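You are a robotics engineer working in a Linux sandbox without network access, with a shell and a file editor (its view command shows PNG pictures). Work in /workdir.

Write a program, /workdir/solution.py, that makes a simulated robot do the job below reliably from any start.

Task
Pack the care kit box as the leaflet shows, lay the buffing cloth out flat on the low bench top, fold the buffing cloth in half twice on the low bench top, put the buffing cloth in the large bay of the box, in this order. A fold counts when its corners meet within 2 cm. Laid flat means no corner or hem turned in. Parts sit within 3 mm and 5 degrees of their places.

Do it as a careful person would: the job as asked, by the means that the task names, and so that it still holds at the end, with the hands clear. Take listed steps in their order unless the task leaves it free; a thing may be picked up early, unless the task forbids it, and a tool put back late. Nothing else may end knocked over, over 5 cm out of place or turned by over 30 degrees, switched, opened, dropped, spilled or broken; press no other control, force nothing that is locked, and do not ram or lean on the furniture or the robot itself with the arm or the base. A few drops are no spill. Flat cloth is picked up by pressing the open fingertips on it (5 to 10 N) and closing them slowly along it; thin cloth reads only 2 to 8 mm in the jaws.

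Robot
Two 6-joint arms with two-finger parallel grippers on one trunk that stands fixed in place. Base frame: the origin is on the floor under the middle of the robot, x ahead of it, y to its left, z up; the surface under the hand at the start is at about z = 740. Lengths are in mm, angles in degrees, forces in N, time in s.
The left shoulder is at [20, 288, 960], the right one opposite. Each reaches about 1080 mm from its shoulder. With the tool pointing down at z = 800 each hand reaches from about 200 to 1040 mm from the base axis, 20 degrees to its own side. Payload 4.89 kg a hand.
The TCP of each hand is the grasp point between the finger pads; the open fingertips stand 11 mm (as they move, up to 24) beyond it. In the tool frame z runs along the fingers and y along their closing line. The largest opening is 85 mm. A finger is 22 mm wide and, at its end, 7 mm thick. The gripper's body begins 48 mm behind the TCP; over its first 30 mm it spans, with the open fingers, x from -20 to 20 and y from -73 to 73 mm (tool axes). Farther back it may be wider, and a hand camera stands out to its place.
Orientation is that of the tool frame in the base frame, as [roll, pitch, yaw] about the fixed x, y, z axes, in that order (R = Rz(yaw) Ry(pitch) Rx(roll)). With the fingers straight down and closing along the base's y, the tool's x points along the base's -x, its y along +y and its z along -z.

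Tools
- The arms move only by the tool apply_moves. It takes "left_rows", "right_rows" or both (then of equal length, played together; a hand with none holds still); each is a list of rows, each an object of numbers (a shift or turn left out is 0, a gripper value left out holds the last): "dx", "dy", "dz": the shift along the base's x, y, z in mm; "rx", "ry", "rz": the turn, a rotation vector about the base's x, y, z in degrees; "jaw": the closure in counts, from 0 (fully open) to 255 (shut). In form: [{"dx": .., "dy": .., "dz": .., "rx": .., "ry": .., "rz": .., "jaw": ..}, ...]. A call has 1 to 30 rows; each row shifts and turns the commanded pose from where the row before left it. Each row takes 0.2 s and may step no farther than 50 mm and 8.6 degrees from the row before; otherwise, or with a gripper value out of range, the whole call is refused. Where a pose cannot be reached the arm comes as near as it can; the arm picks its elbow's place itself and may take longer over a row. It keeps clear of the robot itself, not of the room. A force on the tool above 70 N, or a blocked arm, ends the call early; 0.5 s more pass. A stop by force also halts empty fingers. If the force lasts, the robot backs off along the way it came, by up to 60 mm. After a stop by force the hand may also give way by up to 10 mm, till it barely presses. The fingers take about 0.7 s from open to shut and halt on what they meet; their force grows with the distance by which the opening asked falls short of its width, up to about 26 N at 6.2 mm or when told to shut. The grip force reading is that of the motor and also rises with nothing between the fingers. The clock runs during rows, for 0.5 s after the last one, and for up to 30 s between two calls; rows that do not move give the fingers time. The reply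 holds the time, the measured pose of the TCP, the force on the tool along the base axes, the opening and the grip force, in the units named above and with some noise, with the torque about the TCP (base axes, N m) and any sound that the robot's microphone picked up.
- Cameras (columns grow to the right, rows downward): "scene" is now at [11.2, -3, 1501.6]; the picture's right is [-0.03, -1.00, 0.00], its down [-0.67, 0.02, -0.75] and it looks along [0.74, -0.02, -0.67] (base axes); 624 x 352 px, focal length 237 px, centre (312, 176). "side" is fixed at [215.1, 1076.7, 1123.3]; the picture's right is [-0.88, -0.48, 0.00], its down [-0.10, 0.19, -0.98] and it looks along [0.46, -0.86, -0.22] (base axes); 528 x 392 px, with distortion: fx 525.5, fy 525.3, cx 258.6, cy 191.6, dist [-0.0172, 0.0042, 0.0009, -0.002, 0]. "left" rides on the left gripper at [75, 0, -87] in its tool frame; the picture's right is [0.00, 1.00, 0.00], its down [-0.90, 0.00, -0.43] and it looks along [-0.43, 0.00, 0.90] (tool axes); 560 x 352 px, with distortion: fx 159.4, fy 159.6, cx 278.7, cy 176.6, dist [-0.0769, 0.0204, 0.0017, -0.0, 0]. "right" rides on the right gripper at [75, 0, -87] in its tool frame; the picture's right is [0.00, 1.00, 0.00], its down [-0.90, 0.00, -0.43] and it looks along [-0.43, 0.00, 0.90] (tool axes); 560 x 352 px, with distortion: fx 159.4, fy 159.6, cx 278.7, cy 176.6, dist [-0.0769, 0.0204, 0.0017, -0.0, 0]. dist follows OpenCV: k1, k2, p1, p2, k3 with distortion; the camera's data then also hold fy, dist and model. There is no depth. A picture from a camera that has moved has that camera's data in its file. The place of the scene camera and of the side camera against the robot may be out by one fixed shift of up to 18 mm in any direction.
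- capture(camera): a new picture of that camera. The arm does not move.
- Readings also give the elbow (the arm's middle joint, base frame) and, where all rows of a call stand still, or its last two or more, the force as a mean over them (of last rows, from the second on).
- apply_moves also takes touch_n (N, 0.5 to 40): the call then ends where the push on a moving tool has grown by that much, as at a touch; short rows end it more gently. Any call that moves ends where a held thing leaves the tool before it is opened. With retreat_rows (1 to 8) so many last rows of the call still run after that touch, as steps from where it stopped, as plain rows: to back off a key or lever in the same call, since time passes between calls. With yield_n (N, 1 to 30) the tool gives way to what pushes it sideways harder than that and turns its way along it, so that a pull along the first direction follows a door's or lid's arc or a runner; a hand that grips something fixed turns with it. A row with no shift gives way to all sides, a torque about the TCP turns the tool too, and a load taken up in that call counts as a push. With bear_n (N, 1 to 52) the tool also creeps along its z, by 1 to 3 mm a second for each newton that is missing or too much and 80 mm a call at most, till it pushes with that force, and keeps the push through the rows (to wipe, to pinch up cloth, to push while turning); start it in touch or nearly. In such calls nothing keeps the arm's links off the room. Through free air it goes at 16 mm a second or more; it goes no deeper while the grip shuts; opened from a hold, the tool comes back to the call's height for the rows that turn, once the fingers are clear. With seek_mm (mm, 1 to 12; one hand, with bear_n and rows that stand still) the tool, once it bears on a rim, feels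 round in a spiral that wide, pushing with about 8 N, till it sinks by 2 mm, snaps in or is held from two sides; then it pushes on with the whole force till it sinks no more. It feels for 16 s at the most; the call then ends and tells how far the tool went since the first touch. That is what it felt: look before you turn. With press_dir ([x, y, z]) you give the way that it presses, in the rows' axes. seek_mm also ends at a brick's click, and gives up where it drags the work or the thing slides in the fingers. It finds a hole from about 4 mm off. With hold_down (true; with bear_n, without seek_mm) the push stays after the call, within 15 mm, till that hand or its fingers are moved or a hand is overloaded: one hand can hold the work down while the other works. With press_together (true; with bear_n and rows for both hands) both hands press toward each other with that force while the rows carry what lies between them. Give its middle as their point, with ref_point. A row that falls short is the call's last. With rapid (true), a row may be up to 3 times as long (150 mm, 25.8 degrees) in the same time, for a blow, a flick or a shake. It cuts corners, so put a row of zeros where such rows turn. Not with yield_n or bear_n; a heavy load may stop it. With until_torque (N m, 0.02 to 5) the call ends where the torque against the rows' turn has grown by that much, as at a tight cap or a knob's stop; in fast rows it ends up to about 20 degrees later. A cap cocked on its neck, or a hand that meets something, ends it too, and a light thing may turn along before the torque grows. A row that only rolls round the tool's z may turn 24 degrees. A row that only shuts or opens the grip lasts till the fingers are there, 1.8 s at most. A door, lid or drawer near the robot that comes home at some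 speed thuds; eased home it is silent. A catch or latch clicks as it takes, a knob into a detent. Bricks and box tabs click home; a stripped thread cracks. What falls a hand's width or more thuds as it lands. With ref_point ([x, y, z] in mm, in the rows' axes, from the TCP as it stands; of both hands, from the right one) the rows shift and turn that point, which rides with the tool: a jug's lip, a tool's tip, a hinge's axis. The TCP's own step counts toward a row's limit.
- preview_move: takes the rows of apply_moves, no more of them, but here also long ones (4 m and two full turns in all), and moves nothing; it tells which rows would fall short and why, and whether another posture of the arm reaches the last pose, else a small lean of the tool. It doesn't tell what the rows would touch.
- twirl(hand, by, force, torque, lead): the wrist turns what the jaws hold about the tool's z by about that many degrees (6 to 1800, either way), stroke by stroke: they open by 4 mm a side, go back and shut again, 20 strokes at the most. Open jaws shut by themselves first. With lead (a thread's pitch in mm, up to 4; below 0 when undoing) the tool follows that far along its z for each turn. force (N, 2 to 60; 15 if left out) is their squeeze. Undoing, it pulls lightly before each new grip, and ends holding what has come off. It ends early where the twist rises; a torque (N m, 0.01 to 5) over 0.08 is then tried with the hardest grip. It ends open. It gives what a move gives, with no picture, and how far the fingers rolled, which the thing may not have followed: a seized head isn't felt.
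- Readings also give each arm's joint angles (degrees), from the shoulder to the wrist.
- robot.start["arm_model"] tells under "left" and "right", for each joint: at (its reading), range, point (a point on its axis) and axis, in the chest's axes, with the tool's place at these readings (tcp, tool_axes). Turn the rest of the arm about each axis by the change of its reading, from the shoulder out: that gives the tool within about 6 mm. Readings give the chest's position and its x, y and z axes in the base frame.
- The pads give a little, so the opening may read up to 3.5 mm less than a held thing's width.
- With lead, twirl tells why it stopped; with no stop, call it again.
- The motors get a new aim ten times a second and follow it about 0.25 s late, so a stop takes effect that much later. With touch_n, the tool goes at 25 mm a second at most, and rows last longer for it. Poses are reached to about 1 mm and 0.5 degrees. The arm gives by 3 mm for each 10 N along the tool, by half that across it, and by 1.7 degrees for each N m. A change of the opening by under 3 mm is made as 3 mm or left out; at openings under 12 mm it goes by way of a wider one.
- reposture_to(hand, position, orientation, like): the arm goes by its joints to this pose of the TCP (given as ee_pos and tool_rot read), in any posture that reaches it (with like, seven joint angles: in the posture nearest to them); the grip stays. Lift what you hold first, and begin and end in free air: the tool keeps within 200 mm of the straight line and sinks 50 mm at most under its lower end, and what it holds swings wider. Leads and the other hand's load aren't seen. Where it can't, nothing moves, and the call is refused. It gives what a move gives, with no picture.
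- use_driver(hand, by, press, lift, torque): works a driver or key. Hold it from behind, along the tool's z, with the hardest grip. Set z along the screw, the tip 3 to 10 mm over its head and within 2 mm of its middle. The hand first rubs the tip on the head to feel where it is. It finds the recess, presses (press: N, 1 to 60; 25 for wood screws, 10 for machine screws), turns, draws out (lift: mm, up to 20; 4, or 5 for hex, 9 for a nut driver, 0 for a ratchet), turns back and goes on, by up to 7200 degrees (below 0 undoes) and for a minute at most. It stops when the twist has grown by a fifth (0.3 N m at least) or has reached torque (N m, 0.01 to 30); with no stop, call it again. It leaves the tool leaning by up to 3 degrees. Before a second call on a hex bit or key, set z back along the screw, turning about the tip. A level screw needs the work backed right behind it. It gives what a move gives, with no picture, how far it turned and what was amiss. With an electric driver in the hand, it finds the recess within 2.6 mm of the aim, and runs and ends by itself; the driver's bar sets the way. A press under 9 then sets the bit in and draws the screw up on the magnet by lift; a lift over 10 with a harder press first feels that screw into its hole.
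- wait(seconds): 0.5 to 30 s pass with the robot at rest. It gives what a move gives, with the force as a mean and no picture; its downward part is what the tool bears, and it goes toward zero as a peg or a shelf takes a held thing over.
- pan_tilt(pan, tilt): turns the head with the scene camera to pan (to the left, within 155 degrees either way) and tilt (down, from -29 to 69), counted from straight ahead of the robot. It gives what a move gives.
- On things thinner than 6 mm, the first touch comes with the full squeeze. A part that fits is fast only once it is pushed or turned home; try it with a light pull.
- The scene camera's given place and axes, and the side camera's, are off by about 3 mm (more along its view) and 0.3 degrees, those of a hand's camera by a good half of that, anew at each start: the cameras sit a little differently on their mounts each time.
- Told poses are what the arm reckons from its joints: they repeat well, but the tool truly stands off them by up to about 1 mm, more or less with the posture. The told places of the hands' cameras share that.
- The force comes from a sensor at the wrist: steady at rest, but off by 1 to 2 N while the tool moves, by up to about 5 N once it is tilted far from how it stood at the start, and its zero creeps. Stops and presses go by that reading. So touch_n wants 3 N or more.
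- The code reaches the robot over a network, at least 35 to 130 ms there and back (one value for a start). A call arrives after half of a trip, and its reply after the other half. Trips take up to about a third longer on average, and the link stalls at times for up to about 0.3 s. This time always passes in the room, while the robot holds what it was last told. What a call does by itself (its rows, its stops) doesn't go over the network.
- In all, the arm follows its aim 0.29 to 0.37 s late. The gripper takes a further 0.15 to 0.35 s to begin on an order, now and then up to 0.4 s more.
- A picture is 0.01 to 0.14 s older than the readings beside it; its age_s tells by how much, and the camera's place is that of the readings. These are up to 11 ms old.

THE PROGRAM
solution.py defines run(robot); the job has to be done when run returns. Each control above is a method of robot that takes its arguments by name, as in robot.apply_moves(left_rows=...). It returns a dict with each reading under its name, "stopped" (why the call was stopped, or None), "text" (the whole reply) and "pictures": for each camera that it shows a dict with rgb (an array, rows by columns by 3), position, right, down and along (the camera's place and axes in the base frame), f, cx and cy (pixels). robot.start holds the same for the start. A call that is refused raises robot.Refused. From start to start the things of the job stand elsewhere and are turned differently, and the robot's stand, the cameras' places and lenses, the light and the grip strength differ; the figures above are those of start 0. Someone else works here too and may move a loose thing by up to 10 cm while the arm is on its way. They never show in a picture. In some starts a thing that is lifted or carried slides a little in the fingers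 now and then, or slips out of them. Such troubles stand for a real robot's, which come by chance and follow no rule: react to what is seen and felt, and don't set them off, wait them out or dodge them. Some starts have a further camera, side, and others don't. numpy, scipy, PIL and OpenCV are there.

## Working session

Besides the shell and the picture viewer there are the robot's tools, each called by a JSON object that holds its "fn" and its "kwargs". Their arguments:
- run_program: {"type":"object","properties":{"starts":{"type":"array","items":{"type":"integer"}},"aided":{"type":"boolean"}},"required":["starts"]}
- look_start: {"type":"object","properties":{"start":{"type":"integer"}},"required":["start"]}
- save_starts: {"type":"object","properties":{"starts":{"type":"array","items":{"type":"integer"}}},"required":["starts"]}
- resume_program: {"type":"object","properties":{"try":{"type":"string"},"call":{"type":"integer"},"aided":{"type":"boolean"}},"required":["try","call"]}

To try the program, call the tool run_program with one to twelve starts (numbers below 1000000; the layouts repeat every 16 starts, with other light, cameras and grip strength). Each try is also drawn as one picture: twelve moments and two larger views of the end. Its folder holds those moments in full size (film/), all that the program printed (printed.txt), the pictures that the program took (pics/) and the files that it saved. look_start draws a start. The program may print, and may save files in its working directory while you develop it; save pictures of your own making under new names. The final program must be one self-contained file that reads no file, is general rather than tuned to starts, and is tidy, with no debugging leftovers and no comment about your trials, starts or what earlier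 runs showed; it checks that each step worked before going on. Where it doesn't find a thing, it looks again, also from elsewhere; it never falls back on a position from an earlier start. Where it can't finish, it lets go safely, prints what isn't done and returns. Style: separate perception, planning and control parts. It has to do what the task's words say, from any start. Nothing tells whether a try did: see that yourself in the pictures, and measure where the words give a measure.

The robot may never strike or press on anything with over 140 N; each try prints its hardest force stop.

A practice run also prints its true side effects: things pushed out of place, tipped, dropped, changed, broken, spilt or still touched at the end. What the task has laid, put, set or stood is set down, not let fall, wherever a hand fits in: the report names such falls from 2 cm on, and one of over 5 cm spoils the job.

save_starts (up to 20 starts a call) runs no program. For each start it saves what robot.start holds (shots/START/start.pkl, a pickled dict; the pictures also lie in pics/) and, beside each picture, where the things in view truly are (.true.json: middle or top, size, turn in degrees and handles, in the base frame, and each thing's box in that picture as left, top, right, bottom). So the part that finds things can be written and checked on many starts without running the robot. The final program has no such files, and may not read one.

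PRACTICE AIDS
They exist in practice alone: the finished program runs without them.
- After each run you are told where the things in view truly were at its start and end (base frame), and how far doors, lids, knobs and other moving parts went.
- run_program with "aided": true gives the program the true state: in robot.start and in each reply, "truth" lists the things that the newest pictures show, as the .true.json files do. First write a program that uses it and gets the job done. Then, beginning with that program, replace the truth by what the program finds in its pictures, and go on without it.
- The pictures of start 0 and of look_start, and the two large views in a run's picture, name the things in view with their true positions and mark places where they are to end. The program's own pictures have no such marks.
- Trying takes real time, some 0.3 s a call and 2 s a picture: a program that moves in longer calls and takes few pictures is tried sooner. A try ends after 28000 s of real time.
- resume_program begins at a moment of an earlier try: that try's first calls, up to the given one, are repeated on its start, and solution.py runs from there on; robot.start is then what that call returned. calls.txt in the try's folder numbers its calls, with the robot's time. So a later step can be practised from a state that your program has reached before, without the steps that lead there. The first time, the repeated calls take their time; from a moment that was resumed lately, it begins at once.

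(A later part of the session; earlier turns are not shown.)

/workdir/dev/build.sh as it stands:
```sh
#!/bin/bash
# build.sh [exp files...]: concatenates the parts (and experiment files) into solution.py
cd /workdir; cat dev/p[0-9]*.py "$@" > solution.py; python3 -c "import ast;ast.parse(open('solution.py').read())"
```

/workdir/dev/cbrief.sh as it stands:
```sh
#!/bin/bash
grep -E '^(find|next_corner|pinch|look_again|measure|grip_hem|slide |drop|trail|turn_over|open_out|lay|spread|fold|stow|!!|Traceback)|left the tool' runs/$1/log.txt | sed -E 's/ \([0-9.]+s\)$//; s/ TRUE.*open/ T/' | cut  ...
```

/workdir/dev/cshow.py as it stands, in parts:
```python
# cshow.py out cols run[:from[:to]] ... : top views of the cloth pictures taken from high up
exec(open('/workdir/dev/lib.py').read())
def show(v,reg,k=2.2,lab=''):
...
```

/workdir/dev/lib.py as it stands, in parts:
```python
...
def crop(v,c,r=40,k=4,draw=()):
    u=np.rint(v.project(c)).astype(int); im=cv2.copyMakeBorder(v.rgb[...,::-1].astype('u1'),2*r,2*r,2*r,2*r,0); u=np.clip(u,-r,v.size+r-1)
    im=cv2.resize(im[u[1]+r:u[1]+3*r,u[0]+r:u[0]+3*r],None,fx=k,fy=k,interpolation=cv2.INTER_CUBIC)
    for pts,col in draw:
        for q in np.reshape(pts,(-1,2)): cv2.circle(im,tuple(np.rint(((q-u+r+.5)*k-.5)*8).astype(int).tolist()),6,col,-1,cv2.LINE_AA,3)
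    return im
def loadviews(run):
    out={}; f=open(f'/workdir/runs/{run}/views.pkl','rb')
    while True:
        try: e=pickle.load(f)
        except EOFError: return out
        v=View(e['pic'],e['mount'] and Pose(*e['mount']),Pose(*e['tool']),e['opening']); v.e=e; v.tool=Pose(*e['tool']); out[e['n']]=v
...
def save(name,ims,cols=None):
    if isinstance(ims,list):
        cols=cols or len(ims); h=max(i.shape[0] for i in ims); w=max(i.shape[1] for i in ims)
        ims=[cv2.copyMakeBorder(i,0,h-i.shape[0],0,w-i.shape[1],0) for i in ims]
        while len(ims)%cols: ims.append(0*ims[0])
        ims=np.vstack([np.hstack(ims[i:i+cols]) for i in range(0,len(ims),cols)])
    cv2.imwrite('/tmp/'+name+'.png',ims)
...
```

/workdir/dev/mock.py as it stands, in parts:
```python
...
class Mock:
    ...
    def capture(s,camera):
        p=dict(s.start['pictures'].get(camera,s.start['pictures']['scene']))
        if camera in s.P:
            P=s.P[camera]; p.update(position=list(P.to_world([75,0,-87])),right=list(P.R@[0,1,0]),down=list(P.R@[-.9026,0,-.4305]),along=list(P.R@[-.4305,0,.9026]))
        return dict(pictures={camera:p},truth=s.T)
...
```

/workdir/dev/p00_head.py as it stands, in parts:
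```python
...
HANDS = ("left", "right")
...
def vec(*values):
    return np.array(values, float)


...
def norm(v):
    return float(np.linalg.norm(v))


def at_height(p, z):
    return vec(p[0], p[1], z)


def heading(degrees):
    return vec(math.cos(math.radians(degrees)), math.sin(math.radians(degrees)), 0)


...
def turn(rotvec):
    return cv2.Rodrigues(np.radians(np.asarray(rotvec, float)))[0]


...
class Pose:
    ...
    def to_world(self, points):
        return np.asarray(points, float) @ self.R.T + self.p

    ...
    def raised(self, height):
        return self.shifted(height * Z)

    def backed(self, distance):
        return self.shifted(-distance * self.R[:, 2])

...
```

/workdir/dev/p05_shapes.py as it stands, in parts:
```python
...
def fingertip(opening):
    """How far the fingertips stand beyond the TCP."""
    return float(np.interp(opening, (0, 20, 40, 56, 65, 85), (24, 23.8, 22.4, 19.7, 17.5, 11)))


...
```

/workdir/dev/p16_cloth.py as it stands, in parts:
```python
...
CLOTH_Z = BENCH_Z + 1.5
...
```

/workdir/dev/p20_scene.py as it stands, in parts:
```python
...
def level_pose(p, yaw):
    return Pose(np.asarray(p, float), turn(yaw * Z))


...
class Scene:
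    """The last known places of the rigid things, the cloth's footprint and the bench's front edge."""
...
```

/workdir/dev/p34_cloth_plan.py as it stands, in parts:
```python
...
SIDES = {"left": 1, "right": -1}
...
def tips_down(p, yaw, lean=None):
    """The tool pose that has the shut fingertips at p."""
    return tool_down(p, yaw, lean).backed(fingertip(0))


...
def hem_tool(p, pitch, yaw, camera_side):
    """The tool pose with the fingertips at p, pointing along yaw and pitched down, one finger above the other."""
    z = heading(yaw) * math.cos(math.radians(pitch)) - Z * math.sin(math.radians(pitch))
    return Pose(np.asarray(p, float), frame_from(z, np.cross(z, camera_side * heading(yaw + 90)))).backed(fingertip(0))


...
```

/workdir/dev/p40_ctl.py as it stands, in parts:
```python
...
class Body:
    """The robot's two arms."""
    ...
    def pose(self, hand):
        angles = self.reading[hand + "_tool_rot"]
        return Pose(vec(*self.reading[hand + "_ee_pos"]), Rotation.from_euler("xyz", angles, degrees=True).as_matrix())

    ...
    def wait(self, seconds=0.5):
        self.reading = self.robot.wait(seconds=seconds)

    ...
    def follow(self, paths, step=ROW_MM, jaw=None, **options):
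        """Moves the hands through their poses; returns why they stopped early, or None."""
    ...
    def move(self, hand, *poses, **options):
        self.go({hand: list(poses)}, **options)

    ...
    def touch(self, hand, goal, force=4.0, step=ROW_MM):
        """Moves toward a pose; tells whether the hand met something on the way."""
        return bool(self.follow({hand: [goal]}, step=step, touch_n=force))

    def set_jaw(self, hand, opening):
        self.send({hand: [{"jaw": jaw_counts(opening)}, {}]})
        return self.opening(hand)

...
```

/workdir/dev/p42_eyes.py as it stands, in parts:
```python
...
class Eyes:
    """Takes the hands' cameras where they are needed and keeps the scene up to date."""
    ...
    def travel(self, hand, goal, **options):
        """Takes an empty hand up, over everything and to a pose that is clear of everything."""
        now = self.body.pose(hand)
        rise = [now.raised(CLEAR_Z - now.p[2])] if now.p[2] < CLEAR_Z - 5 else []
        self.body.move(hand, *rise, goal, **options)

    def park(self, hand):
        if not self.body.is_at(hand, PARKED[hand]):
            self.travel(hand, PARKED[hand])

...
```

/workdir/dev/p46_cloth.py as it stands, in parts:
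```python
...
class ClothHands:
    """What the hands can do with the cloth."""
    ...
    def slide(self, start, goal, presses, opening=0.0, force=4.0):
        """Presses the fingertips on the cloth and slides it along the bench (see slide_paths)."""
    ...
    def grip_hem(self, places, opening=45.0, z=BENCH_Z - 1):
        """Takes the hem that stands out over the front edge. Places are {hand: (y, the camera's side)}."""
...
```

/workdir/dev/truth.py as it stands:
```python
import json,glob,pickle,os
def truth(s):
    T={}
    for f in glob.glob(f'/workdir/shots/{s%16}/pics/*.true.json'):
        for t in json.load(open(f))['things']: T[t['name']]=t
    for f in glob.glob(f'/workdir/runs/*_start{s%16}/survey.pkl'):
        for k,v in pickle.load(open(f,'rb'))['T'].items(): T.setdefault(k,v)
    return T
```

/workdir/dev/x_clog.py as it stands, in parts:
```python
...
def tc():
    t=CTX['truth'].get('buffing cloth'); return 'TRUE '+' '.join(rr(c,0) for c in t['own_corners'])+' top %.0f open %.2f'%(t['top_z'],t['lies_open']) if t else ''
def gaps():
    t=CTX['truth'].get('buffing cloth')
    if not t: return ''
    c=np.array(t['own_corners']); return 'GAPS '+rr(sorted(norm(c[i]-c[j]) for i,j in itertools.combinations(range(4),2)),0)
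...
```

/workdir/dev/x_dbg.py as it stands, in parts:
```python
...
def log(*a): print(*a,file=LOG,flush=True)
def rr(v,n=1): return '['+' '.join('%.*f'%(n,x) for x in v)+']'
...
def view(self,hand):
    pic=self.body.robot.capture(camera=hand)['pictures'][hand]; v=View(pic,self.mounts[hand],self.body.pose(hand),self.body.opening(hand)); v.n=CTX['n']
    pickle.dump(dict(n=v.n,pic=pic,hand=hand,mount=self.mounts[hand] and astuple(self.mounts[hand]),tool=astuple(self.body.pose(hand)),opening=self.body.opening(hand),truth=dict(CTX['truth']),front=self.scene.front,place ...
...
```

```bash
cd /workdir; for s in 1 6 11 15; do echo "== $s"; dev/cbrief.sh 036_start$s 135 | grep -vE '^(slide|trail|fold_over|lay)' | awk '!/^look_again/ || /None/'; done; python3 dev/cshow.py a 7 036_start1 036_start6; python3 dev/cshow.py b 7 036_start11 036_start15
```

```text
== 1
find open 0.22 uneven 104.8 [923 -154] 74 f0.4 | [687 -256] -162 f1.0 | [821 -303] -124 f1.3 | [954 -223] -11 f1.3 T 0.22
pinch right [923 -154] 74 f0.4 yaw -106 lean 0 o2.0/40 T 0.23
pinch left [826 -93] -6 f0.5 yaw -28 lean 0 o1.2/40 T 0.35
next_corner [649 -143] -145 f0.6 held [898 -179 750] | [679 90] 137 f0.5 | [649 -143] -145 f0.6 | [898 -185] -58 f0.9 | [856 90] 61 f1.
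pinch left [649 -143] -145 f0.6 yaw 57 lean 0 o4.4/7 T 0.65
open_out t=199
find open 0.59 uneven 34.3 [684 69] 126 f0.2 | [687 -171] -129 f0.9 | [914 -4] -0 f1.8 T 0.58
pinch right [684 69] 126 f0.2 yaw -54 lean 0 o2.0/40 T 0.53
pinch left [815 -10] 10 f9.0 yaw -12 lean 0 o1.6/39 T 0.33
next_corner [684 -91] -169 f0.4 held [898 -226 751] | [684 -91] -169 f0.4 | [884 118] 83 f0.9 | [939 67] 17 f1.0 | [898 -238] -68 f1.9
open_out t=277
find open 0.59 uneven 151.7 [683 -91] -169 f0.4 | [881 117] 85 f1.2 | [937 66] 16 f1.3 T 0.59
pinch right [683 -91] -169 f0.4 yaw 11 lean 0 o1.6/39 T 0.59
pinch left [810 -26] 29 f9.0 yaw -16 lean 0 o2.0/40 T 0.41
next_corner [665 -123] -154 f0.9 held [898 -214 750] | [665 -123] -154 f0.9 | [919 -210] -44 f1.7 | [804 135] 95 f2.1
pinch left [665 -123] -154 f0.9 yaw 48 lean 0 o2.0/39 T 0.67
open_out t=382
find open 0.76 uneven 29.2 [661 -226] -134 f0.3 | [674 31] 130 f0.4 | [948 32] 50 f1.1 | [891 -206] -42 f1.8 T 0.75
!! slide FAILED the left hand did not get to its place
!! turn_over FAILED the left hand did not get to its place
drop 
find open 0.77 uneven 29.1 [661 -226] -133 f0.3 | [673 32] 131 f0.4 | [946 33] 51 f1.1 | [890 -208] -45 f2.0 T 0.75
!! turn_over FAILED the cloth's hem is not at the edge
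drop 
!! spread FAILED the cloth is not laid out flat (the cloth's hem is not at the edge)
Traceback (most recent call last):
Traceback (most recent call last):
== 6
find open 0.18 uneven 116.8 [927 -132] 83 f0.3 | [968 -190] -11 f0.3 | [704 -228] -151 f1.0 | [721 -169] 130 f2.5 T 0.20
pinch right [927 -132] 83 f0.3 yaw -97 lean 0 o2.4/7 T 0.19
pinch left [823 23] 17 f9.0 yaw -5 lean 0 o1.5/32 T 0.40
next_corner [692 -95] -169 f0.4 held [896 -237 750] | [692 -95] -169 f0.4 | [851 138] 86 f0.7 | [894 -247] -71 f1.8 | [897 75] 29 f4.5
open_out t=172
find open 0.56 uneven 108.7 [693 -95] -171 f0.5 | [855 135] 85 f0.8 | [899 71] 33 f4.3 T 0.56
pinch right [693 -95] -171 f0.5 yaw 9 lean 0 o2.4/4 T 0.55
pinch left [817 9] 27 f9.0 yaw -18 lean 0 o2.1/32 T 0.42
next_corner [684 -88] -171 f0.2 held [895 -225 751] | [684 -88] -171 f0.2 | [862 137] 87 f0.2 | [896 -233] -63 f1.6 | [933 42] 7 f2.5
open_out t=250
find open 0.59 uneven 118.5 [683 -93] -173 f0.2 | [870 127] 84 f0.2 T 0.59
pinch right [683 -93] -173 f0.2 yaw 7 lean 0 o2.1/32 T 0.56
pinch left [810 -7] 32 f9.0 yaw -13 lean 0 o2.1/4 T 0.43
next_corner [653 -128] -155 f0.3 held [896 -209 750] | [653 -128] -155 f0.3 | [767 143] 106 f0.4
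open_out t=329
find open 0.77 uneven 56.8 [768 143] 108 f0.4 | [654 -125] -156 f0.4 | [910 -237] -67 f1.0 | [933 59] 23 f1.2 T 0.76
grip_hem o9.3/33 o1.5/32
turn_over t=380
find open 1.00 uneven 3.6 [628 76] 134 f0.3 | [928 -197] -42 f0.5 | [918 84] 43 f0.6 | [634 -217] -130 f0.8 T 0.98
spread FLAT t=390
grip_hem o1.5/33 o1.5/32
measure [812.8 -48.7 744.5] yaw -0.18 tilt 0.0 size [141.8 289.4] GAPS [5 9 286 287 287 288] T 0.50
grip_hem o2.4/33
measure [735.6 -175.0 744.5] yaw 0.80 tilt 0.0 size [143.9 145.1] GAPS [3 7 7 19 21 24] T 0.25
grip_hem o2.7/33
stow t=521 GAPS [4 14 16 21 22 25] T 0.26
== 11
find open 0.21 uneven 89.2 [958 -242] -11 f0.7 | [797 -183] 144 f1.4 | [924 -174] 64 f1.6 | [685 -269] -171 f1.6 T 0.23
pinch right [958 -242] -11 f0.7 yaw 169 lean 0 o2.0/23 T 0.23
pinch left [788 -56] -33 f9.0 yaw -33 lean 0 o2.0/23 T 0.33
next_corner None held [898 -201 750] | [924 38] 40 f0.8 | [793 96] 143 f2.8 | [814 110] 88 f3.5
open_out t=171
find open 0.35 uneven 104.0 [827 -246] -126 f0.3 | [924 36] 40 f0.7 | [915 -235] -36 f1.6 | [794 94] 143 f3.1 T 0.37
pinch right [827 -246] -126 f0.3 yaw 54 lean 0 o2.0/23 T 0.35
pinch left [812 -14] 26 f1.3 yaw -19 lean 0 o2.0/23 T 0.31
next_corner [664 -129] -152 f0.5 held [898 -213 750] | [768 146] 108 f0.4 | [664 -129] -152 f0.5 | [925 71] 36 f1.2
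open_out t=251
find open 0.74 uneven 70.6 [772 142] 108 f0.4 | [663 -129] -154 f0.9 | [929 68] 35 f1.0 | [922 -248] -59 f2.2 T 0.74
grip_hem o1.6/23 o2.0/22
turn_over t=302
find open 0.98 uneven 5.3 [926 84] 46 f0.3 | [641 79] 132 f0.4 | [636 -212] -130 f0.5 | [926 -200] -39 f1.1 T 0.97
spread FLAT t=312
grip_hem o1.6/23 o1.6/23
measure [810.6 -43.3 744.5] yaw 0.41 tilt 0.0 size [141.6 288.2] GAPS [8 16 281 284 286 289] T 0.49
grip_hem o2.3/23
measure [745.5 -168.3 744.5] yaw 2.96 tilt 0.0 size [146.0 144.1] GAPS [9 10 14 19 20 21] T 0.25
grip_hem o3.6/22
stow t=441 GAPS [11 11 16 18 21 22] T 0.24
== 15
find open 0.28 uneven 142.0 [1027 -61] 70 f0.2 | [782 -146] -176 f1.4 | [828 -105] 104 f2.0 | [885 -206] -160 f2.5 T 0.28
pinch right [1027 -61] 70 f0.2 yaw -132 lean 30 o1.9/45 T 0.28
pinch left [881 -24] 11 f9.0 yaw 11 lean 0 o3.1/7 T 0.25
next_corner [755 -44] 177 f0.6 held [946 -217 751] | [755 -44] 177 f0.6 | [966 109] 57 f1.4
pinch left [755 -44] 177 f0.6 yaw 19 lean 0 o2.5/5 T 0.45
open_out t=211
find open 0.67 uneven 34.4 [731 -202] -132 f0.4 | [739 62] 127 f0.5 | [973 21] 27 f1.3 | [939 -205] -76 f3.5 T 0.66
pinch right [731 -202] -132 f0.4 yaw 48 lean 0 o1.6/45 T 0.60
pinch left [872 -49] -25 f9.0 yaw -25 lean 0 o2.8/9 T 0.34
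next_corner [718 -120] -158 f0.2 held [946 -215 749] | [718 -120] -158 f0.2 | [853 131] 107 f1.4 | [938 -220] -83 f2.5 | [957 -212] -48
pinch left [718 -120] -158 f0.2 yaw 44 lean 0 o2.5/8 T 0.64
open_out t=328
find open 0.79 uneven 28.5 [720 -239] -129 f0.3 | [720 54] 121 f0.7 | [1001 18] 33 f1.6 T 0.77
grip_hem o1.6/44 o1.6/44
turn_over t=380
find open 0.97 uneven 7.4 [686 -199] -133 f0.3 | [964 85] 45 f0.4 | [686 85] 138 f0.6 | [981 -197] -39 f1.1 T 0.95
spread FLAT t=392
grip_hem o1.6/44 o1.6/45
measure [857.4 -54.1 744.5] yaw 2.91 tilt 0.0 size [138.2 289.7] GAPS [5 13 282 286 290 294] T 0.47
grip_hem o2.5/45
look_again right exp [828 -240] -45 f0.0 seen None T 0.27
measure [777.4 -172.1 744.5] yaw 1.92 tilt 0.0 size [158.5 146.6] GAPS [2 9 39 40 45 45] T 0.27
grip_hem o2.8/45
stow t=525 GAPS [4 14 37 40 41 42] T 0.26
```

View /tmp/a.png

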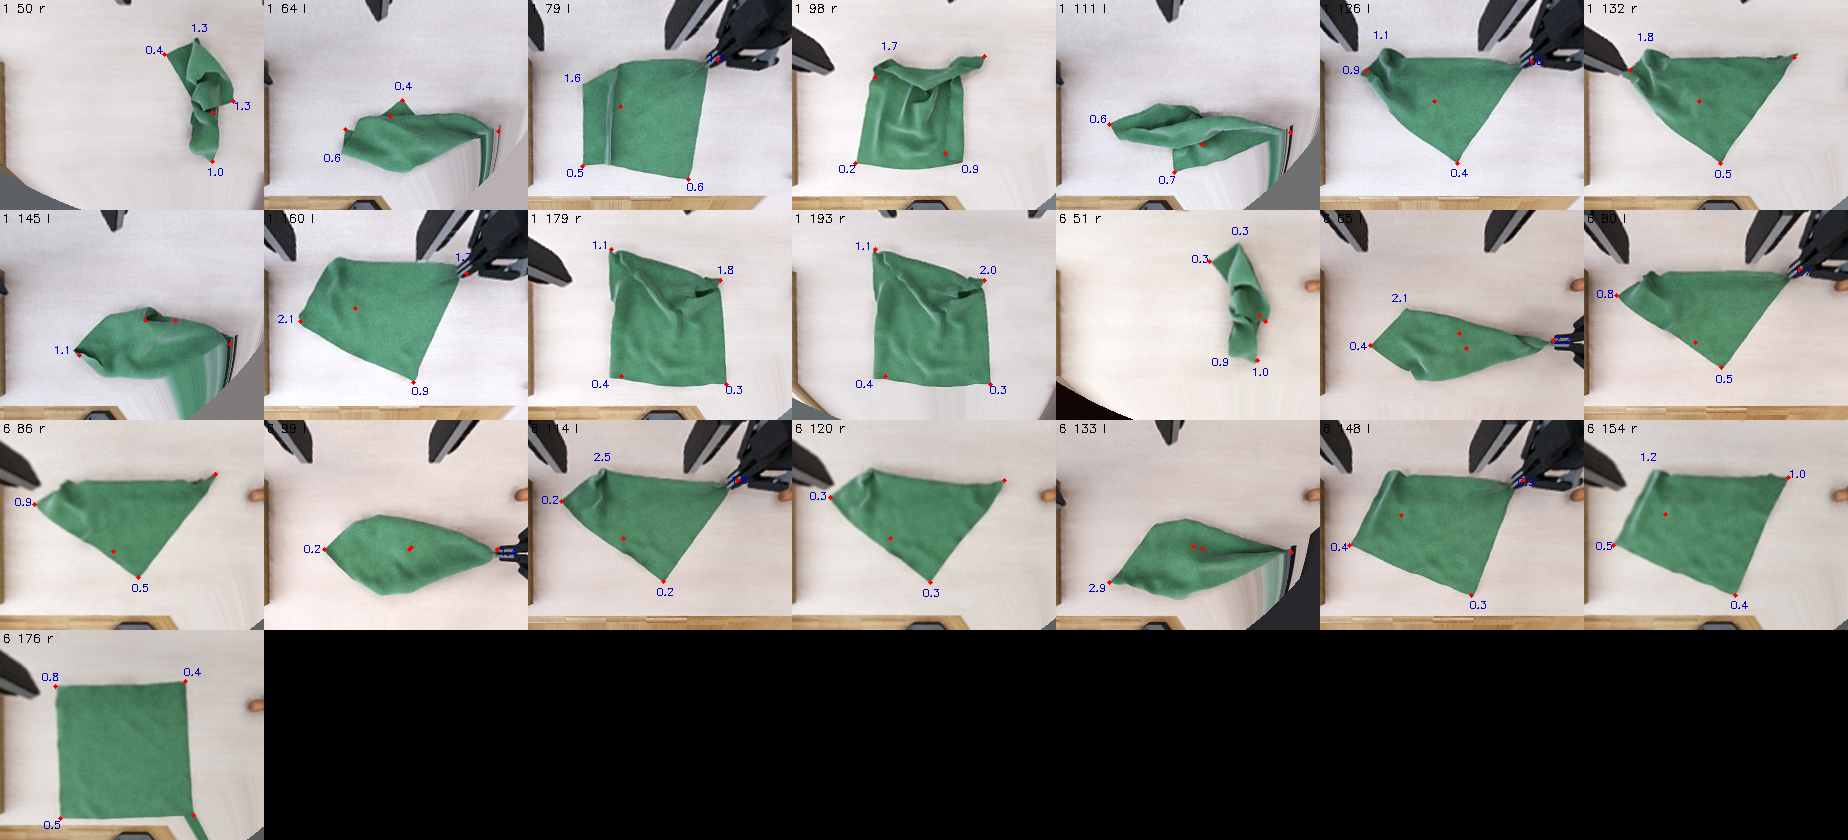

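View /tmp/b.png

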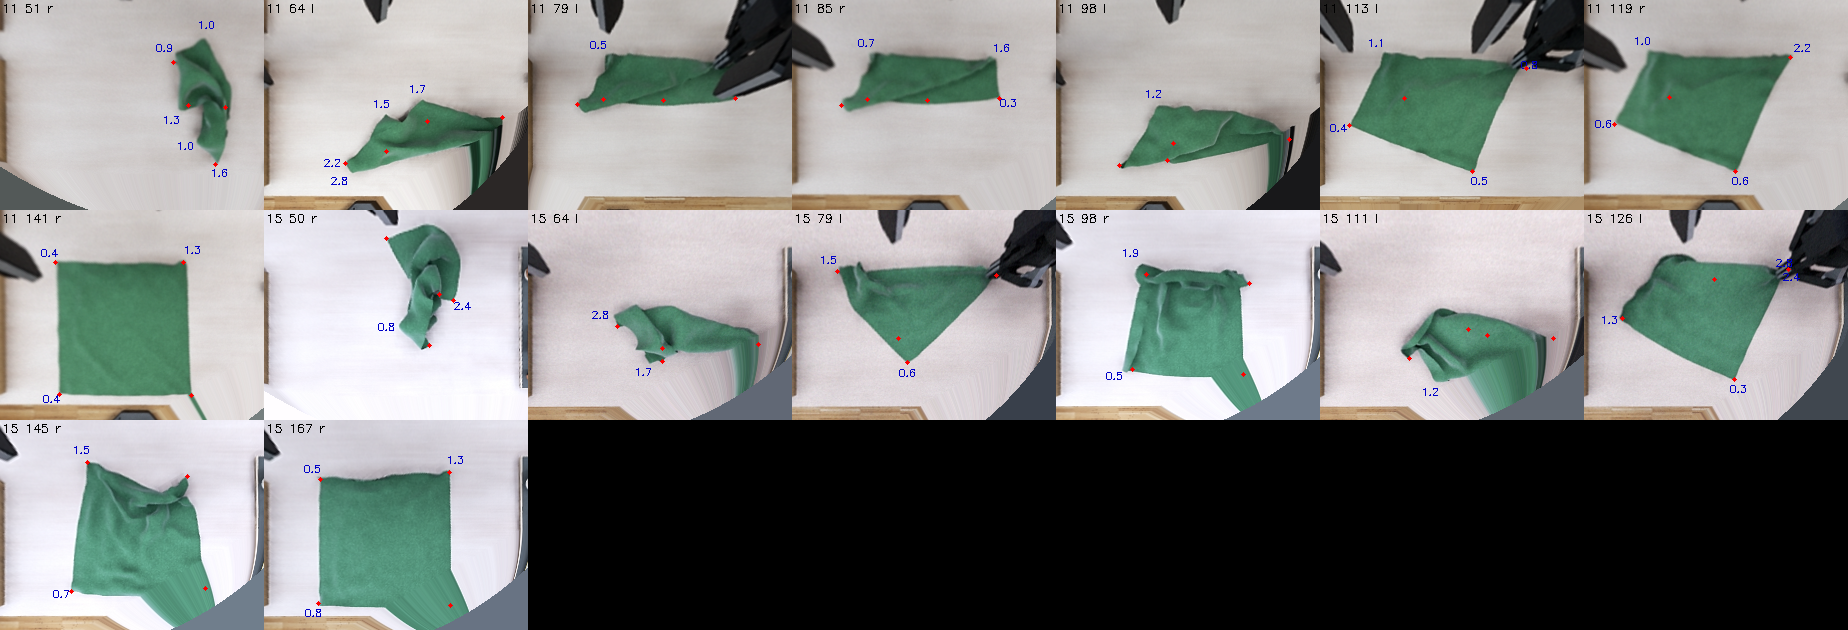

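```bash
cd /workdir; for s in 6 11 15; do echo == $s; awk '/^spread/{f=1} f' runs/036_start$s/log.txt | grep -E '^(look_again|measure|stow)' | sed -E 's/exp .* seen/seen/; s/ \([0-9.]+s\)$//; s/look_again/la/' | cut -c1-190; done; grep -B8 -A32 'slide FAILED' runs/036_start1/log.txt | cut -c1-200
cat > /tmp/v.py <<'E'
exec(open('/workdir/dev/lib.py').read())
ims=[]
for s in (6,11,15):
    V=loadviews(f'036_start{s}'); ns=list(V)[-6:]; f=V[ns[0]].e['front']
    for n,c in zip(ns[:4]+ns[5:],((f+20,-200),(f+130,-210),(f+130,-190),(f+130,-190),(f+190,305))):
        v=V[n]; im=crop(v,vec(*c,745),75,2); cv2.putText(im,'%d %d'%(s,n),(2,14),0,.5,(0,0,255),1); ims.append(im)
save('a',ims,5)
E
python3 /tmp/v.py
```

```text
== 6
la left seen [588 90] 135 f0.1 TRUE [591 -200 730] [883 -193 741] [882 96 741] [589 91 732] top 751 open 0.97
la right seen [588 -199] -135 f0.3 TRUE [591 -200 730] [883 -193 741] [882 96 741] [589 91 732] top 751 open 0.97
la left seen [883 93] 43 f0.3 TRUE [830 -201 789] [883 -193 741] [882 95 741] [829 91 789] top 790 open 0.52
la right seen [884 -192] -43 f0.7 TRUE [830 -200 789] [883 -193 741] [882 95 741] [829 91 789] top 790 open 0.52
measure [812.8 -48.7 744.5] yaw -0.18 tilt 0.0 size [141.8 289.4] GAPS [5 9 286 287 287 288] TRUE [885 -193 745] [887 -192 741] [888 95 741] [883 94 749] top 754 open 0.50
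la right seen [590 -243] -139 f0.6 TRUE [590 -242 740] [598 -245 730] [884 -234 741] [881 -229 746] top 754 open 0.50
la right seen [808 -244] -47 f0.3 TRUE [707 -235 848] [660 -225 830] [812 -245 741] [808 -240 745] top 853 open 0.30
measure [735.6 -175.0 744.5] yaw 0.80 tilt 0.0 size [143.9 145.1] GAPS [3 7 7 19 21 24] TRUE [812 -239 744] [799 -239 760] [812 -245 741] [809 -240 744] top 767 open 0.25
stow t=521 GAPS [4 14 16 21 22 25] TRUE [734 238 749] [738 250 767] [723 249 747] [735 242 748] top 774 open 0.26
== 11
la left seen [589 91] 133 f0.7 TRUE [880 102 744] [882 -183 745] [592 -199 729] [587 90 734] top 755 open 0.97
la right seen [591 -198] -134 f0.4 TRUE [880 102 744] [882 -183 745] [592 -199 729] [587 90 734] top 755 open 0.97
la left seen [879 101] 45 f0.0 TRUE [880 102 744] [882 -183 745] [831 -198 790] [832 91 791] top 793 open 0.50
la right seen [889 -184] -29 f1.4 TRUE [880 102 744] [882 -183 745] [831 -198 790] [832 91 791] top 793 open 0.50
measure [810.6 -43.3 744.5] yaw 0.41 tilt 0.0 size [141.6 288.2] GAPS [8 16 281 284 286 289] TRUE [884 103 743] [886 -181 741] [883 -186 756] [877 100 743] top 758 open 0.49
la right seen [596 -247] -132 f0.4 TRUE [887 -233 743] [602 -246 733] [592 -245 753] [883 -226 743] top 756 open 0.50
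la right seen [814 -239] -42 f0.3 TRUE [815 -240 743] [684 -245 851] [709 -238 847] [811 -232 743] top 856 open 0.30
measure [745.5 -168.3 744.5] yaw 2.96 tilt 0.0 size [146.0 144.1] GAPS [9 10 14 19 20 21] TRUE [815 -240 742] [817 -232 760] [824 -236 741] [811 -232 742] top 765 open 0.25
stow t=441 GAPS [11 11 16 18 21 22] TRUE [747 252 747] [730 249 761] [731 238 747] [738 246 747] top 776 open 0.24
== 15
la left seen [639 90] 136 f0.2 TRUE [641 92 737] [638 -198 736] [931 -197 751] [913 90 755] top 756 open 0.93
la right seen [639 -197] -135 f0.1 TRUE [641 92 737] [638 -198 736] [931 -197 751] [913 90 755] top 756 open 0.93
la left seen [915 89] 47 f0.3 TRUE [881 93 787] [880 -199 790] [931 -197 751] [913 90 755] top 790 open 0.47
la right seen [935 -191] -30 f0.7 TRUE [881 93 787] [880 -199 790] [931 -197 751] [913 90 755] top 790 open 0.47
measure [857.4 -54.1 744.5] yaw 2.91 tilt 0.0 size [138.2 289.7] GAPS [5 13 282 286 290 294] TRUE [913 95 755] [936 -190 753] [938 -198 743] [915 91 754] top 762 open 0.47
la right seen [638 -240] -139 f0.4 TRUE [933 -222 758] [643 -242 745] [637 -243 736] [928 -222 755] top 758 open 0.50
la right seen None TRUE [863 -224 757] [762 -230 844] [763 -230 849] [858 -225 755] top 859 open 0.27
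measure [777.4 -172.1 744.5] yaw 1.92 tilt 0.0 size [158.5 146.6] GAPS [2 9 39 40 45 45] TRUE [860 -224 762] [822 -246 754] [823 -248 755] [854 -223 756] top 762 open 0.27
stow t=525 GAPS [4 14 37 40 41 42] TRUE [798 222 756] [780 258 749] [776 258 751] [806 231 749] top 765 open 0.26
   view 179 right [773 -126 1075]
   . 180 391.6 r[836.2 -21.7 988.1] o85.2/0 F[0.7 -0.5 0.5]  
   view 181 right [771 14 1075]
find open 0.76 uneven 29.2 [661 -226] -134 f0.3 | [674 31] 130 f0.4 | [948 32] 50 f1.1 | [891 -206] -42 f1.8 TRUE [660 -226 741] [677 5 741] [957 28 747] [888 -213 751] top 767 open 0.75 (0.5s)
   . 182 394.7 r[702.7 -12.9 884.2] o0.0/29 F[0.9 -1.0 0.4]  
   . 183 398.6 l[910.9 -8.8 882.0] o0.0/24 F[-3.1 1.0 0.5]  
   . 184 399.5 l[911.8 -8.9 863.7] o0.0/24 F[-2.2 1.2 0.4] r[702.4 -12.9 852.9] o0.0/29 F[0.4 -0.9 0.2]   left hand out of reach, approached as far as the arm can: row 1 (row 1: the arm would meet the
   . 185 400.4 l[911.7 -8.8 853.0] o0.0/23 F[-2.5 0.9 0.8]   left hand out of reach, approached as far as the arm can: row 1 (row 1: the arm would meet the other
!! slide FAILED the left hand did not get to its place
!! turn_over FAILED the left hand did not get to its place
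   . 186 402.1 l[911.7 -8.8 852.5] o40.4/0 F[-2.5 0.7 0.9]  
   . 187 403.4 l[900.2 -3.2 899.4] o40.4/0 F[-2.0 0.5 0.3]  
   . 188 407.4 l[469.6 468.6 978.8] o40.4/0 F[-0.2 -1.1 -0.2]  
   . 189 409.1 r[702.1 -12.6 853.2] o40.8/0 F[0.5 -0.5 0.1]  
   . 190 410.4 r[702.6 -12.6 899.9] o40.8/0 F[0.9 -0.3 0.5]  
   . 191 414.0 r[469.3 -540.3 980.9] o40.4/0 F[0.7 -0.2 0.0]  
drop  (0.0s)
   . 192 417.5 r[878.0 -167.1 987.9] o85.2/0 F[-0.2 -0.9 0.1]  
   view 193 right [804 -169 1076]
   . 194 419.3 r[880.2 -57.2 996.9] o85.2/0 F[0.9 -0.6 0.0]  
   view 195 right [803 -29 1076]
find open 0.77 uneven 29.1 [661 -226] -133 f0.3 | [673 32] 131 f0.4 | [946 33] 51 f1.1 | [890 -208] -45 f2.0 TRUE [660 -226 741] [677 5 741] [957 28 747] [888 -213 751] top 767 open 0.75 (0.5s)
   . 196 422.4 r[701.8 -13.9 884.2] o0.0/30 F[0.6 -0.5 0.3]  
   . 197 426.3 l[912.1 -8.8 882.9] o0.0/28 F[-1.4 0.6 0.8]  
   . 198 427.8 l[912.2 -8.1 789.1] o0.0/28 F[-2.0 0.1 1.3] r[701.5 -14.0 790.6] o0.0/31 F[0.3 -0.5 0.7]  
   . 199 429.8 l[912.4 -8.1 765.8] o0.0/28 F[-2.0 0.6 1.7] T[-0.06 -0.25 0.02] {'touch_n': 3} stopped in row 1 (left hand): the force on the tool changed by as much as was asked; the c
   . 200 431.8 r[701.7 -13.6 765.6] o0.0/31 F[0.3 -0.5 2.9] T[0.09 0.06 0.04] {'touch_n': 3} stopped in row 1 (right hand): the force on the tool changed by as much as was asked; the 
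   . 201 437.9 l[635.2 53.7 765.2] o0.0/29 F[1.0 -0.2 4.1] r[635.3 -163.2 765.4] o0.0/31 F[1.3 0.6 5.1] {'bear_n': 4.0, 'press_dir': [0, 0, -1]} 
   . 202 439.9 l[635.7 53.4 833.9] o0.0/28 F[0.2 0.0 0.0] r[635.1 -163.1 833.4] o0.0/31 F[0.2 -0.4 0.2]  
slide  (0.2s)
   view 203 left [564 53 921]
look_again left exp [590 81] 135 f0.0 seen [604 86] 125 f1.7 TRUE [795 -252 741] [608 -164 655] [606 97 742] [871 25 741] top 752 open 0.80 (0.0s)
!! turn_over FAILED the cloth's hem is not at the edge
   . 204 441.7 l[635.7 53.4 833.9] o40.4/0 F[0.0 -0.1 -0.0]  
   . 205 443.0 l[636.0 53.2 899.2] o40.4/0 F[0.2 -0.3 -0.6]  
   . 206 446.1 l[469.8 469.3 979.9] o40.4/0 F[-0.3 -0.8 0.3]  
   . 207 448.0 r[635.0 -163.1 833.3] o40.4/0 F[-0.0 -0.4 -0.1]  
   . 208 449.3 r[634.8 -163.1 899.9] o40.4/0 F[0.3 -0.3 -0.3]  
   . 209 452.2 r[469.6 -540.0 980.1] o40.4/0 F[0.7 0.1 0.2]  
drop  (0.0s)
!! spread FAILED the cloth is not laid out flat (the cloth's hem is not at the edge)
```

View /tmp/a.png

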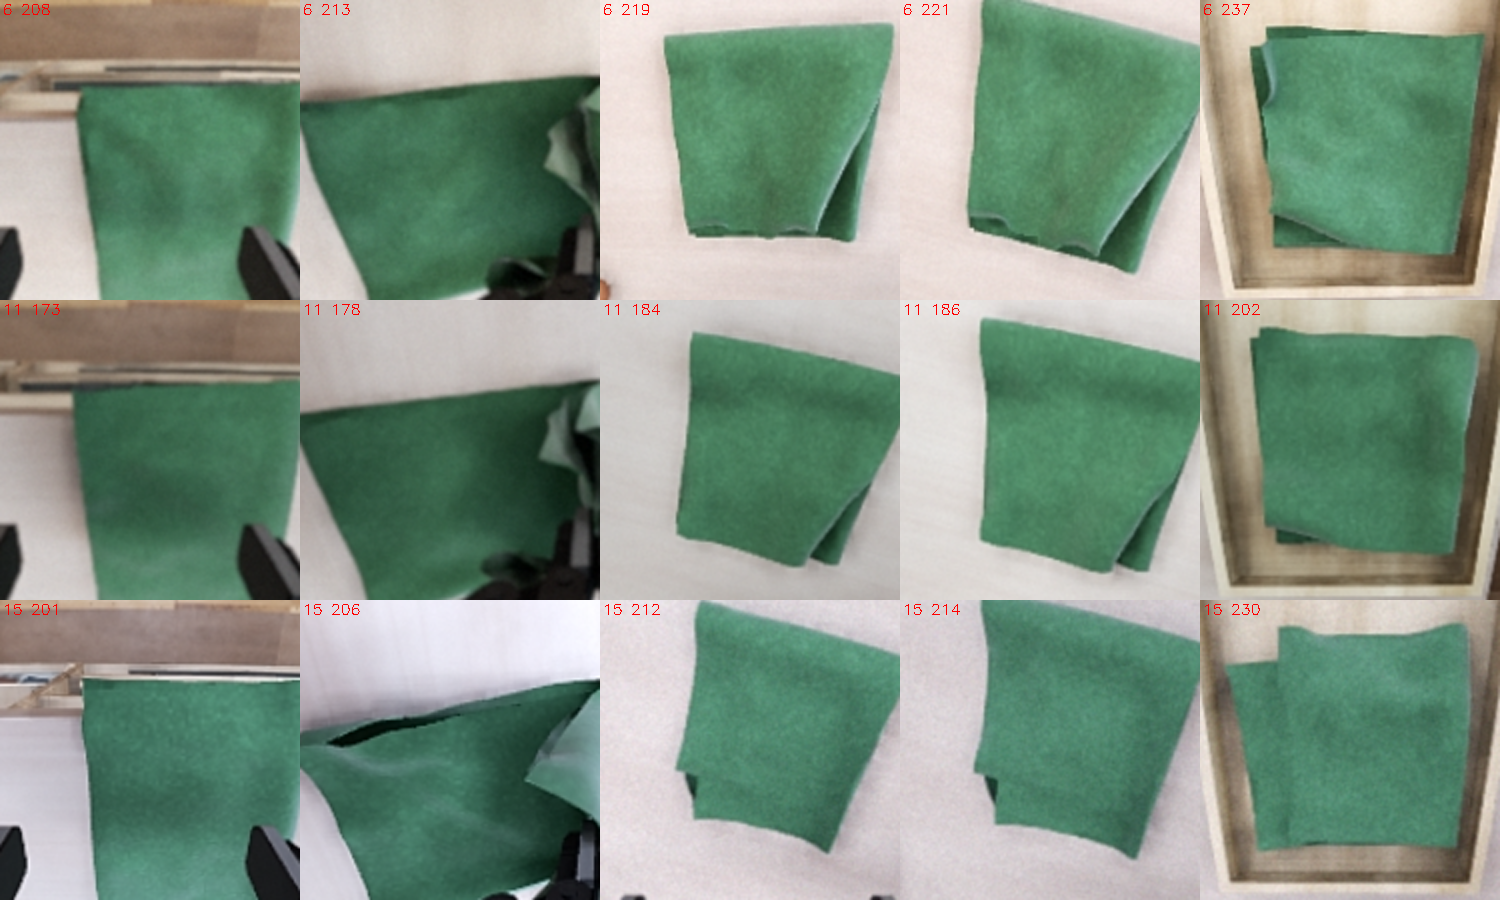

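```bash
cd /workdir; grep -nE '^(measure|fold_over|slide|grip_hem|spread|   view)' runs/034_start0/log.txt | cut -c1-80 | tail -24; sed -n '55,125p' runs/034_start0/calls.txt | cut -c1-60 | awk 'NR%1==0' | paste - - - | cut -c1-200 | tail -22; tail -3 runs/034_start0/calls.txt | cut -c1-100; wc -l runs/034_start0/calls.txt
```

```text
67:   view 53 right [771 14 1075]
69:spread FLAT t=188 (1.7s)
77:slide  (0.1s)
78:   view 61 left [561 65 922]
80:   view 62 right [561 -175 920]
85:grip_hem o1.9/26 o1.6/26 (0.0s)
87:   view 67 left [826 151 882]
89:   view 68 right [827 -259 882]
94:fold_over  (0.2s)
97:   view 74 right [806 -85 1000]
99:   view 76 right [785 -37 1000]
100:measure [814.1 -46.2 744.5] yaw 1.36 tilt 0.0 size [143.7 293.7] GAPS [7 8 2
106:slide  (0.1s)
108:   view 83 right [560 -140 931]
113:grip_hem o2.6/27 (0.0s)
115:   view 88 right [826 -216 881]
120:fold_over  (0.1s)
123:   view 94 left [790 -109 1001]
125:   view 96 left [789 -50 1002]
126:measure [815.6 -93.2 744.5] yaw 2.74 tilt 0.0 size [144.7 145.4] GAPS [8 9 1
128:   view 98 left [773 305 1029]
135:slide  (0.1s)
139:grip_hem o3.5/26 (0.0s)
145:   view 112 left [805 306 1001]
61 96.1 s apply_moves	62 96.2 s capture	63 98.0 s apply_moves
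64 98.2 s capture	65 102.5 s apply_moves	66 102.6 s capture
67 105.0 s apply_moves	68 105.0 s capture	69 106.8 s apply_moves
70 106.8 s capture	71 110.4 s apply_moves	72 110.5 s capture
73 113.8 s apply_moves	74 113.9 s capture	75 115.8 s apply_moves
76 117.1 s apply_moves	77 119.1 s apply_moves	78 120.8 s apply_moves
79 124.9 s apply_moves	80 126.7 s apply_moves	81 128.0 s apply_moves
82 130.0 s apply_moves	83 130.1 s capture	84 133.2 s apply_moves
85 136.5 s apply_moves	86 136.6 s capture	87 138.3 s apply_moves
88 138.4 s capture	89 140.4 s apply_moves	90 140.5 s capture
91 143.0 s apply_moves	92 146.5 s apply_moves	93 148.0 s apply_moves
94 150.1 s apply_moves	95 152.2 s apply_moves	96 154.3 s apply_moves
97 156.0 s apply_moves	98 156.1 s capture	99 156.2 s capture
100 160.8 s apply_moves	101 162.4 s apply_moves	102 164.5 s apply_moves
103 166.5 s apply_moves	104 169.6 s apply_moves	105 174.8 s apply_moves
106 177.1 s apply_moves	107 178.9 s apply_moves	108 182.8 s apply_moves
109 185.8 s apply_moves	110 185.8 s capture	111 188.4 s apply_moves
112 188.5 s capture	113 191.1 s apply_moves	114 194.4 s apply_moves
115 196.0 s apply_moves	116 198.1 s apply_moves	117 200.2 s apply_moves
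118 201.9 s apply_moves	119 203.7 s apply_moves	120 203.8 s capture
121 204.0 s capture	122 208.5 s apply_moves	123 210.1 s apply_moves
124 212.0 s apply_moves	125 216.8 s apply_moves	
169 315.7 s apply_moves
170 317.6 s apply_moves
171 317.7 s capture
171 runs/034_start0/calls.txt
```

```bash
cd /workdir; cat > dev/c2.py <<'E'
def setup(robot):
    body, scene = Body(robot), Scene(); scene.front=610.
    eyes = Eyes(body, scene); return body, scene, eyes, ClothHands(body, eyes, scene)
def TC(robot,tag):
    robot.capture(camera='scene'); log('>>',tag,gaps(),tc()); return np.array(CTX['truth']['buffing cloth']['own_corners'],float)
def run(robot):
    body, scene, eyes, hands = setup(robot); eyes.park('left')
    c=TC(robot,'start'); top=lambda c:c[c[:,2].argmax()]
    R='right'; out=heading(-45)
    def pat(inset,force,hold=0):
        tool=tips_down(at_height(c.mean(axis=0)-inset*out,CLOTH_Z),45)
        body.move(R,tool.raised(40),jaw=0); body.touch(R,tool.raised(-6),force)
        if hold: body.wait(hold)
        TC(robot,'pressed'); body.move(R,tool.raised(60)); eyes.view(R); return TC(robot,'pat %s %s'%(inset,force))
    eyes.travel(R,tips_down((850,-150,860),45),jaw=0)
    c=pat(10,4); c=pat(10,18,3); c=pat(28,10,1)
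    # skim outward
    m=at_height(c.mean(axis=0),CLOTH_Z)
    body.move(R,tips_down(m-50*out+30*Z,45),tips_down(m-50*out+9*Z,45),tips_down(m+15*out+5*Z,45),tips_down(m+15*out+60*Z,45),step=8); c=TC(robot,'skim')
    # turn the corner over the edge
    start=level_pose((815.6,-93.2,744.5),2.7); goal=level_pose((610-21+72,-100,744.5),-90)
    hands.slide(start,goal,{R:(np.zeros(3),0.)},opening=85,force=5); c=TC(robot,'slid')
    y=c[:,1].mean()+14
    tip=hands.grip_hem({R:(y,-1)},opening=60,z=742)[R]; TC(robot,'gripped')
    body.set_jaw(R,50); body.move(R,body.pose(R).backed(45)); eyes.view(R); c=TC(robot,'squeezed')
    body.move(R,hem_tool((560,y,830),60,0,-1),tips_down((596,y,800),90),jaw=0)
    body.move(R,tips_down((596,y,715),90),step=10); TC(robot,'bent'); body.move(R,tips_down((570,y,715),90),tips_down((570,y,820),90)); eyes.view(R); TC(robot,'after bend')
E
dev/build.sh dev/c2.py dev/x_dbg.py dev/x_clog.py; python3 -c "import solution"
```

```text
(no output)
```

{"fn": "resume_program", "kwargs": {"try": "034_start0", "call": 155, "aided": true}}

```text
start 0: the program ran to its end; ended at 348 s after 47 calls; force stops 0; side effects: none; picture: runs/037_start0/film.png
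truly, at the start (base frame, mm): care kit box middle [812.0, 246.0, 756.0], turned 163.0 degrees; box divider middle [658.0, -471.0, 762.0], turned -105.0 degrees; well rack middle [750.0, -535.0, 767.0], turned -90.0 degrees; board oil bottle middle [959.0, -512.0, 794.0], turned 79.0 degrees; beeswax tin middle [847.0, -463.0, 769.0], turned 2.0 degrees; wax applicator middle [919.0, -368.0, 754.0], turned 153.0 degrees; sanding cork middle [904.0, -493.0, 776.0], turned -40.0 degrees; buffing cloth middle [836.0, -201.0, 757.0], its own corners [[710.0, -202.0, 743.0], [812.0, -231.0, 741.0], [938.0, -119.0, 741.0], [830.0, -276.0, 741.0]], 27% lying open; low bench top top [1010.0, -200.0, 740.0], turned -90.0 degrees; large bay of the box top [821.0, 276.0, 746.0], turned 163.0 degrees; care kit job board middle [805.0, -535.0, 750.0], turned -90.0 degrees
truly, at the end (base frame, mm): care kit box middle [773.0, 305.0, 756.0], turned 91.0 degrees; box divider middle [658.0, -471.0, 762.0], turned -105.0 degrees; well rack middle [750.0, -535.0, 767.0], turned -90.0 degrees; board oil bottle middle [959.0, -512.0, 794.0], turned 79.0 degrees; beeswax tin middle [847.0, -463.0, 769.0], turned 2.0 degrees; wax applicator middle [919.0, -368.0, 754.0], turned 153.0 degrees; sanding cork middle [904.0, -493.0, 776.0], turned -40.0 degrees; buffing cloth middle [648.0, -106.0, 740.0], its own corners [[601.0, -173.0, 712.0], [601.0, -174.0, 716.0], [590.0, -165.0, 702.0], [589.0, -162.0, 702.0]], 25% lying open; low bench top top [1010.0, -200.0, 740.0], turned -90.0 degrees; large bay of the box top [804.0, 305.0, 746.0], turned 91.0 degrees
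```

```bash
cd /workdir; grep -E '^(>>|!!|Trace)' runs/037_start0/log.txt | cut -c1-170
```

```text
>> start GAPS [8 9 11 12 19 20] TRUE [891 -163 741] [892 -155 741] [888 -162 749] [885 -156 759] top 770 open 0.26
>> pressed GAPS [2 6 7 7 8 9] TRUE [891 -163 740] [893 -156 741] [890 -162 741] [887 -155 742] top 772 open 0.26
>> pat 10 4 GAPS [6 8 9 10 11 12] TRUE [891 -163 741] [892 -155 741] [888 -162 749] [888 -156 750] top 769 open 0.26
>> pressed GAPS [2 5 6 6 7 9] TRUE [891 -163 740] [893 -156 741] [890 -161 741] [888 -155 742] top 773 open 0.26
>> pat 10 18 GAPS [6 8 9 10 12 12] TRUE [891 -163 741] [893 -155 741] [888 -162 749] [888 -156 750] top 769 open 0.26
>> pressed GAPS [5 6 6 7 8 9] TRUE [891 -163 741] [893 -156 741] [889 -161 745] [888 -155 745] top 774 open 0.26
>> pat 28 10 GAPS [5 6 7 8 9 9] TRUE [891 -163 741] [893 -155 741] [889 -162 745] [888 -156 746] top 771 open 0.26
>> skim GAPS [2 5 7 8 9 9] TRUE [891 -163 741] [893 -155 741] [889 -162 746] [888 -160 747] top 769 open 0.26
>> slid GAPS [2 8 8 9 9 10] TRUE [592 -174 738] [600 -175 740] [593 -171 745] [594 -169 745] top 766 open 0.26
>> gripped GAPS [3 3 5 7 7 9] TRUE [593 -174 748] [600 -175 746] [595 -172 749] [594 -169 749] top 766 open 0.26
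>> squeezed GAPS [2 7 7 8 9 10] TRUE [592 -174 738] [599 -175 740] [593 -171 744] [593 -169 745] top 766 open 0.26
>> bent GAPS [3 4 5 7 8 10] TRUE [609 -172 711] [609 -174 715] [605 -170 710] [604 -167 710] top 760 open 0.23
>> after bend GAPS [3 4 17 19 20 22] TRUE [601 -173 712] [601 -174 716] [590 -165 702] [589 -162 702] top 760 open 0.25
```

```bash
cd /workdir
cat > dev/c3.py <<'E'
def run(robot):
    body=Body(robot)
    def T(h,x,half,pitch,toe):
        t=hem_tool((x,-55+SIDES[h]*half,930),pitch,0,SIDES[h]); tip=t.to_world(fingertip(0)*Z)
        return Pose(tip,t.R@turn(-toe*Y)).backed(fingertip(0))
    for x,pitch,toes in ((600,20,(0,15,25)),(840,86,(25,15,0))):
        for toe in toes:
            body.follow({h:[T(h,x,130,pitch,toe)] for h in HANDS},jaw=45)
            body.follow({h:[T(h,x,45,pitch,toe)] for h in HANDS},step=10)
            a,b=(body.pose(h).to_world(fingertip(0)*Z) for h in HANDS)
            log('>>',pitch,toe,rr(a),rr(b),'apart %.0f'%norm(a-b),body.reading['text'][-260:].replace('\n',' ') if 'meet' in body.reading['text'] and toe==0 else '')
    for yaw in (0,):
        for toe in (0,20):
            P=lambda h,half:tips_down((660,-55+SIDES[h]*half,930),yaw,-SIDES[h]*toe*Y)
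            body.follow({h:[P(h,130)] for h in HANDS},jaw=0); body.follow({h:[P(h,45)] for h in HANDS},step=10)
            a,b=(body.pose(h).to_world(fingertip(0)*Z) for h in HANDS); log('>> down',yaw,toe,rr(a),rr(b),'apart %.0f'%norm(a-b))
E
dev/build.sh dev/c3.py dev/x_dbg.py; python3 dev/mock.py 0
```

```text
mock ok: calls 16 time 37
```

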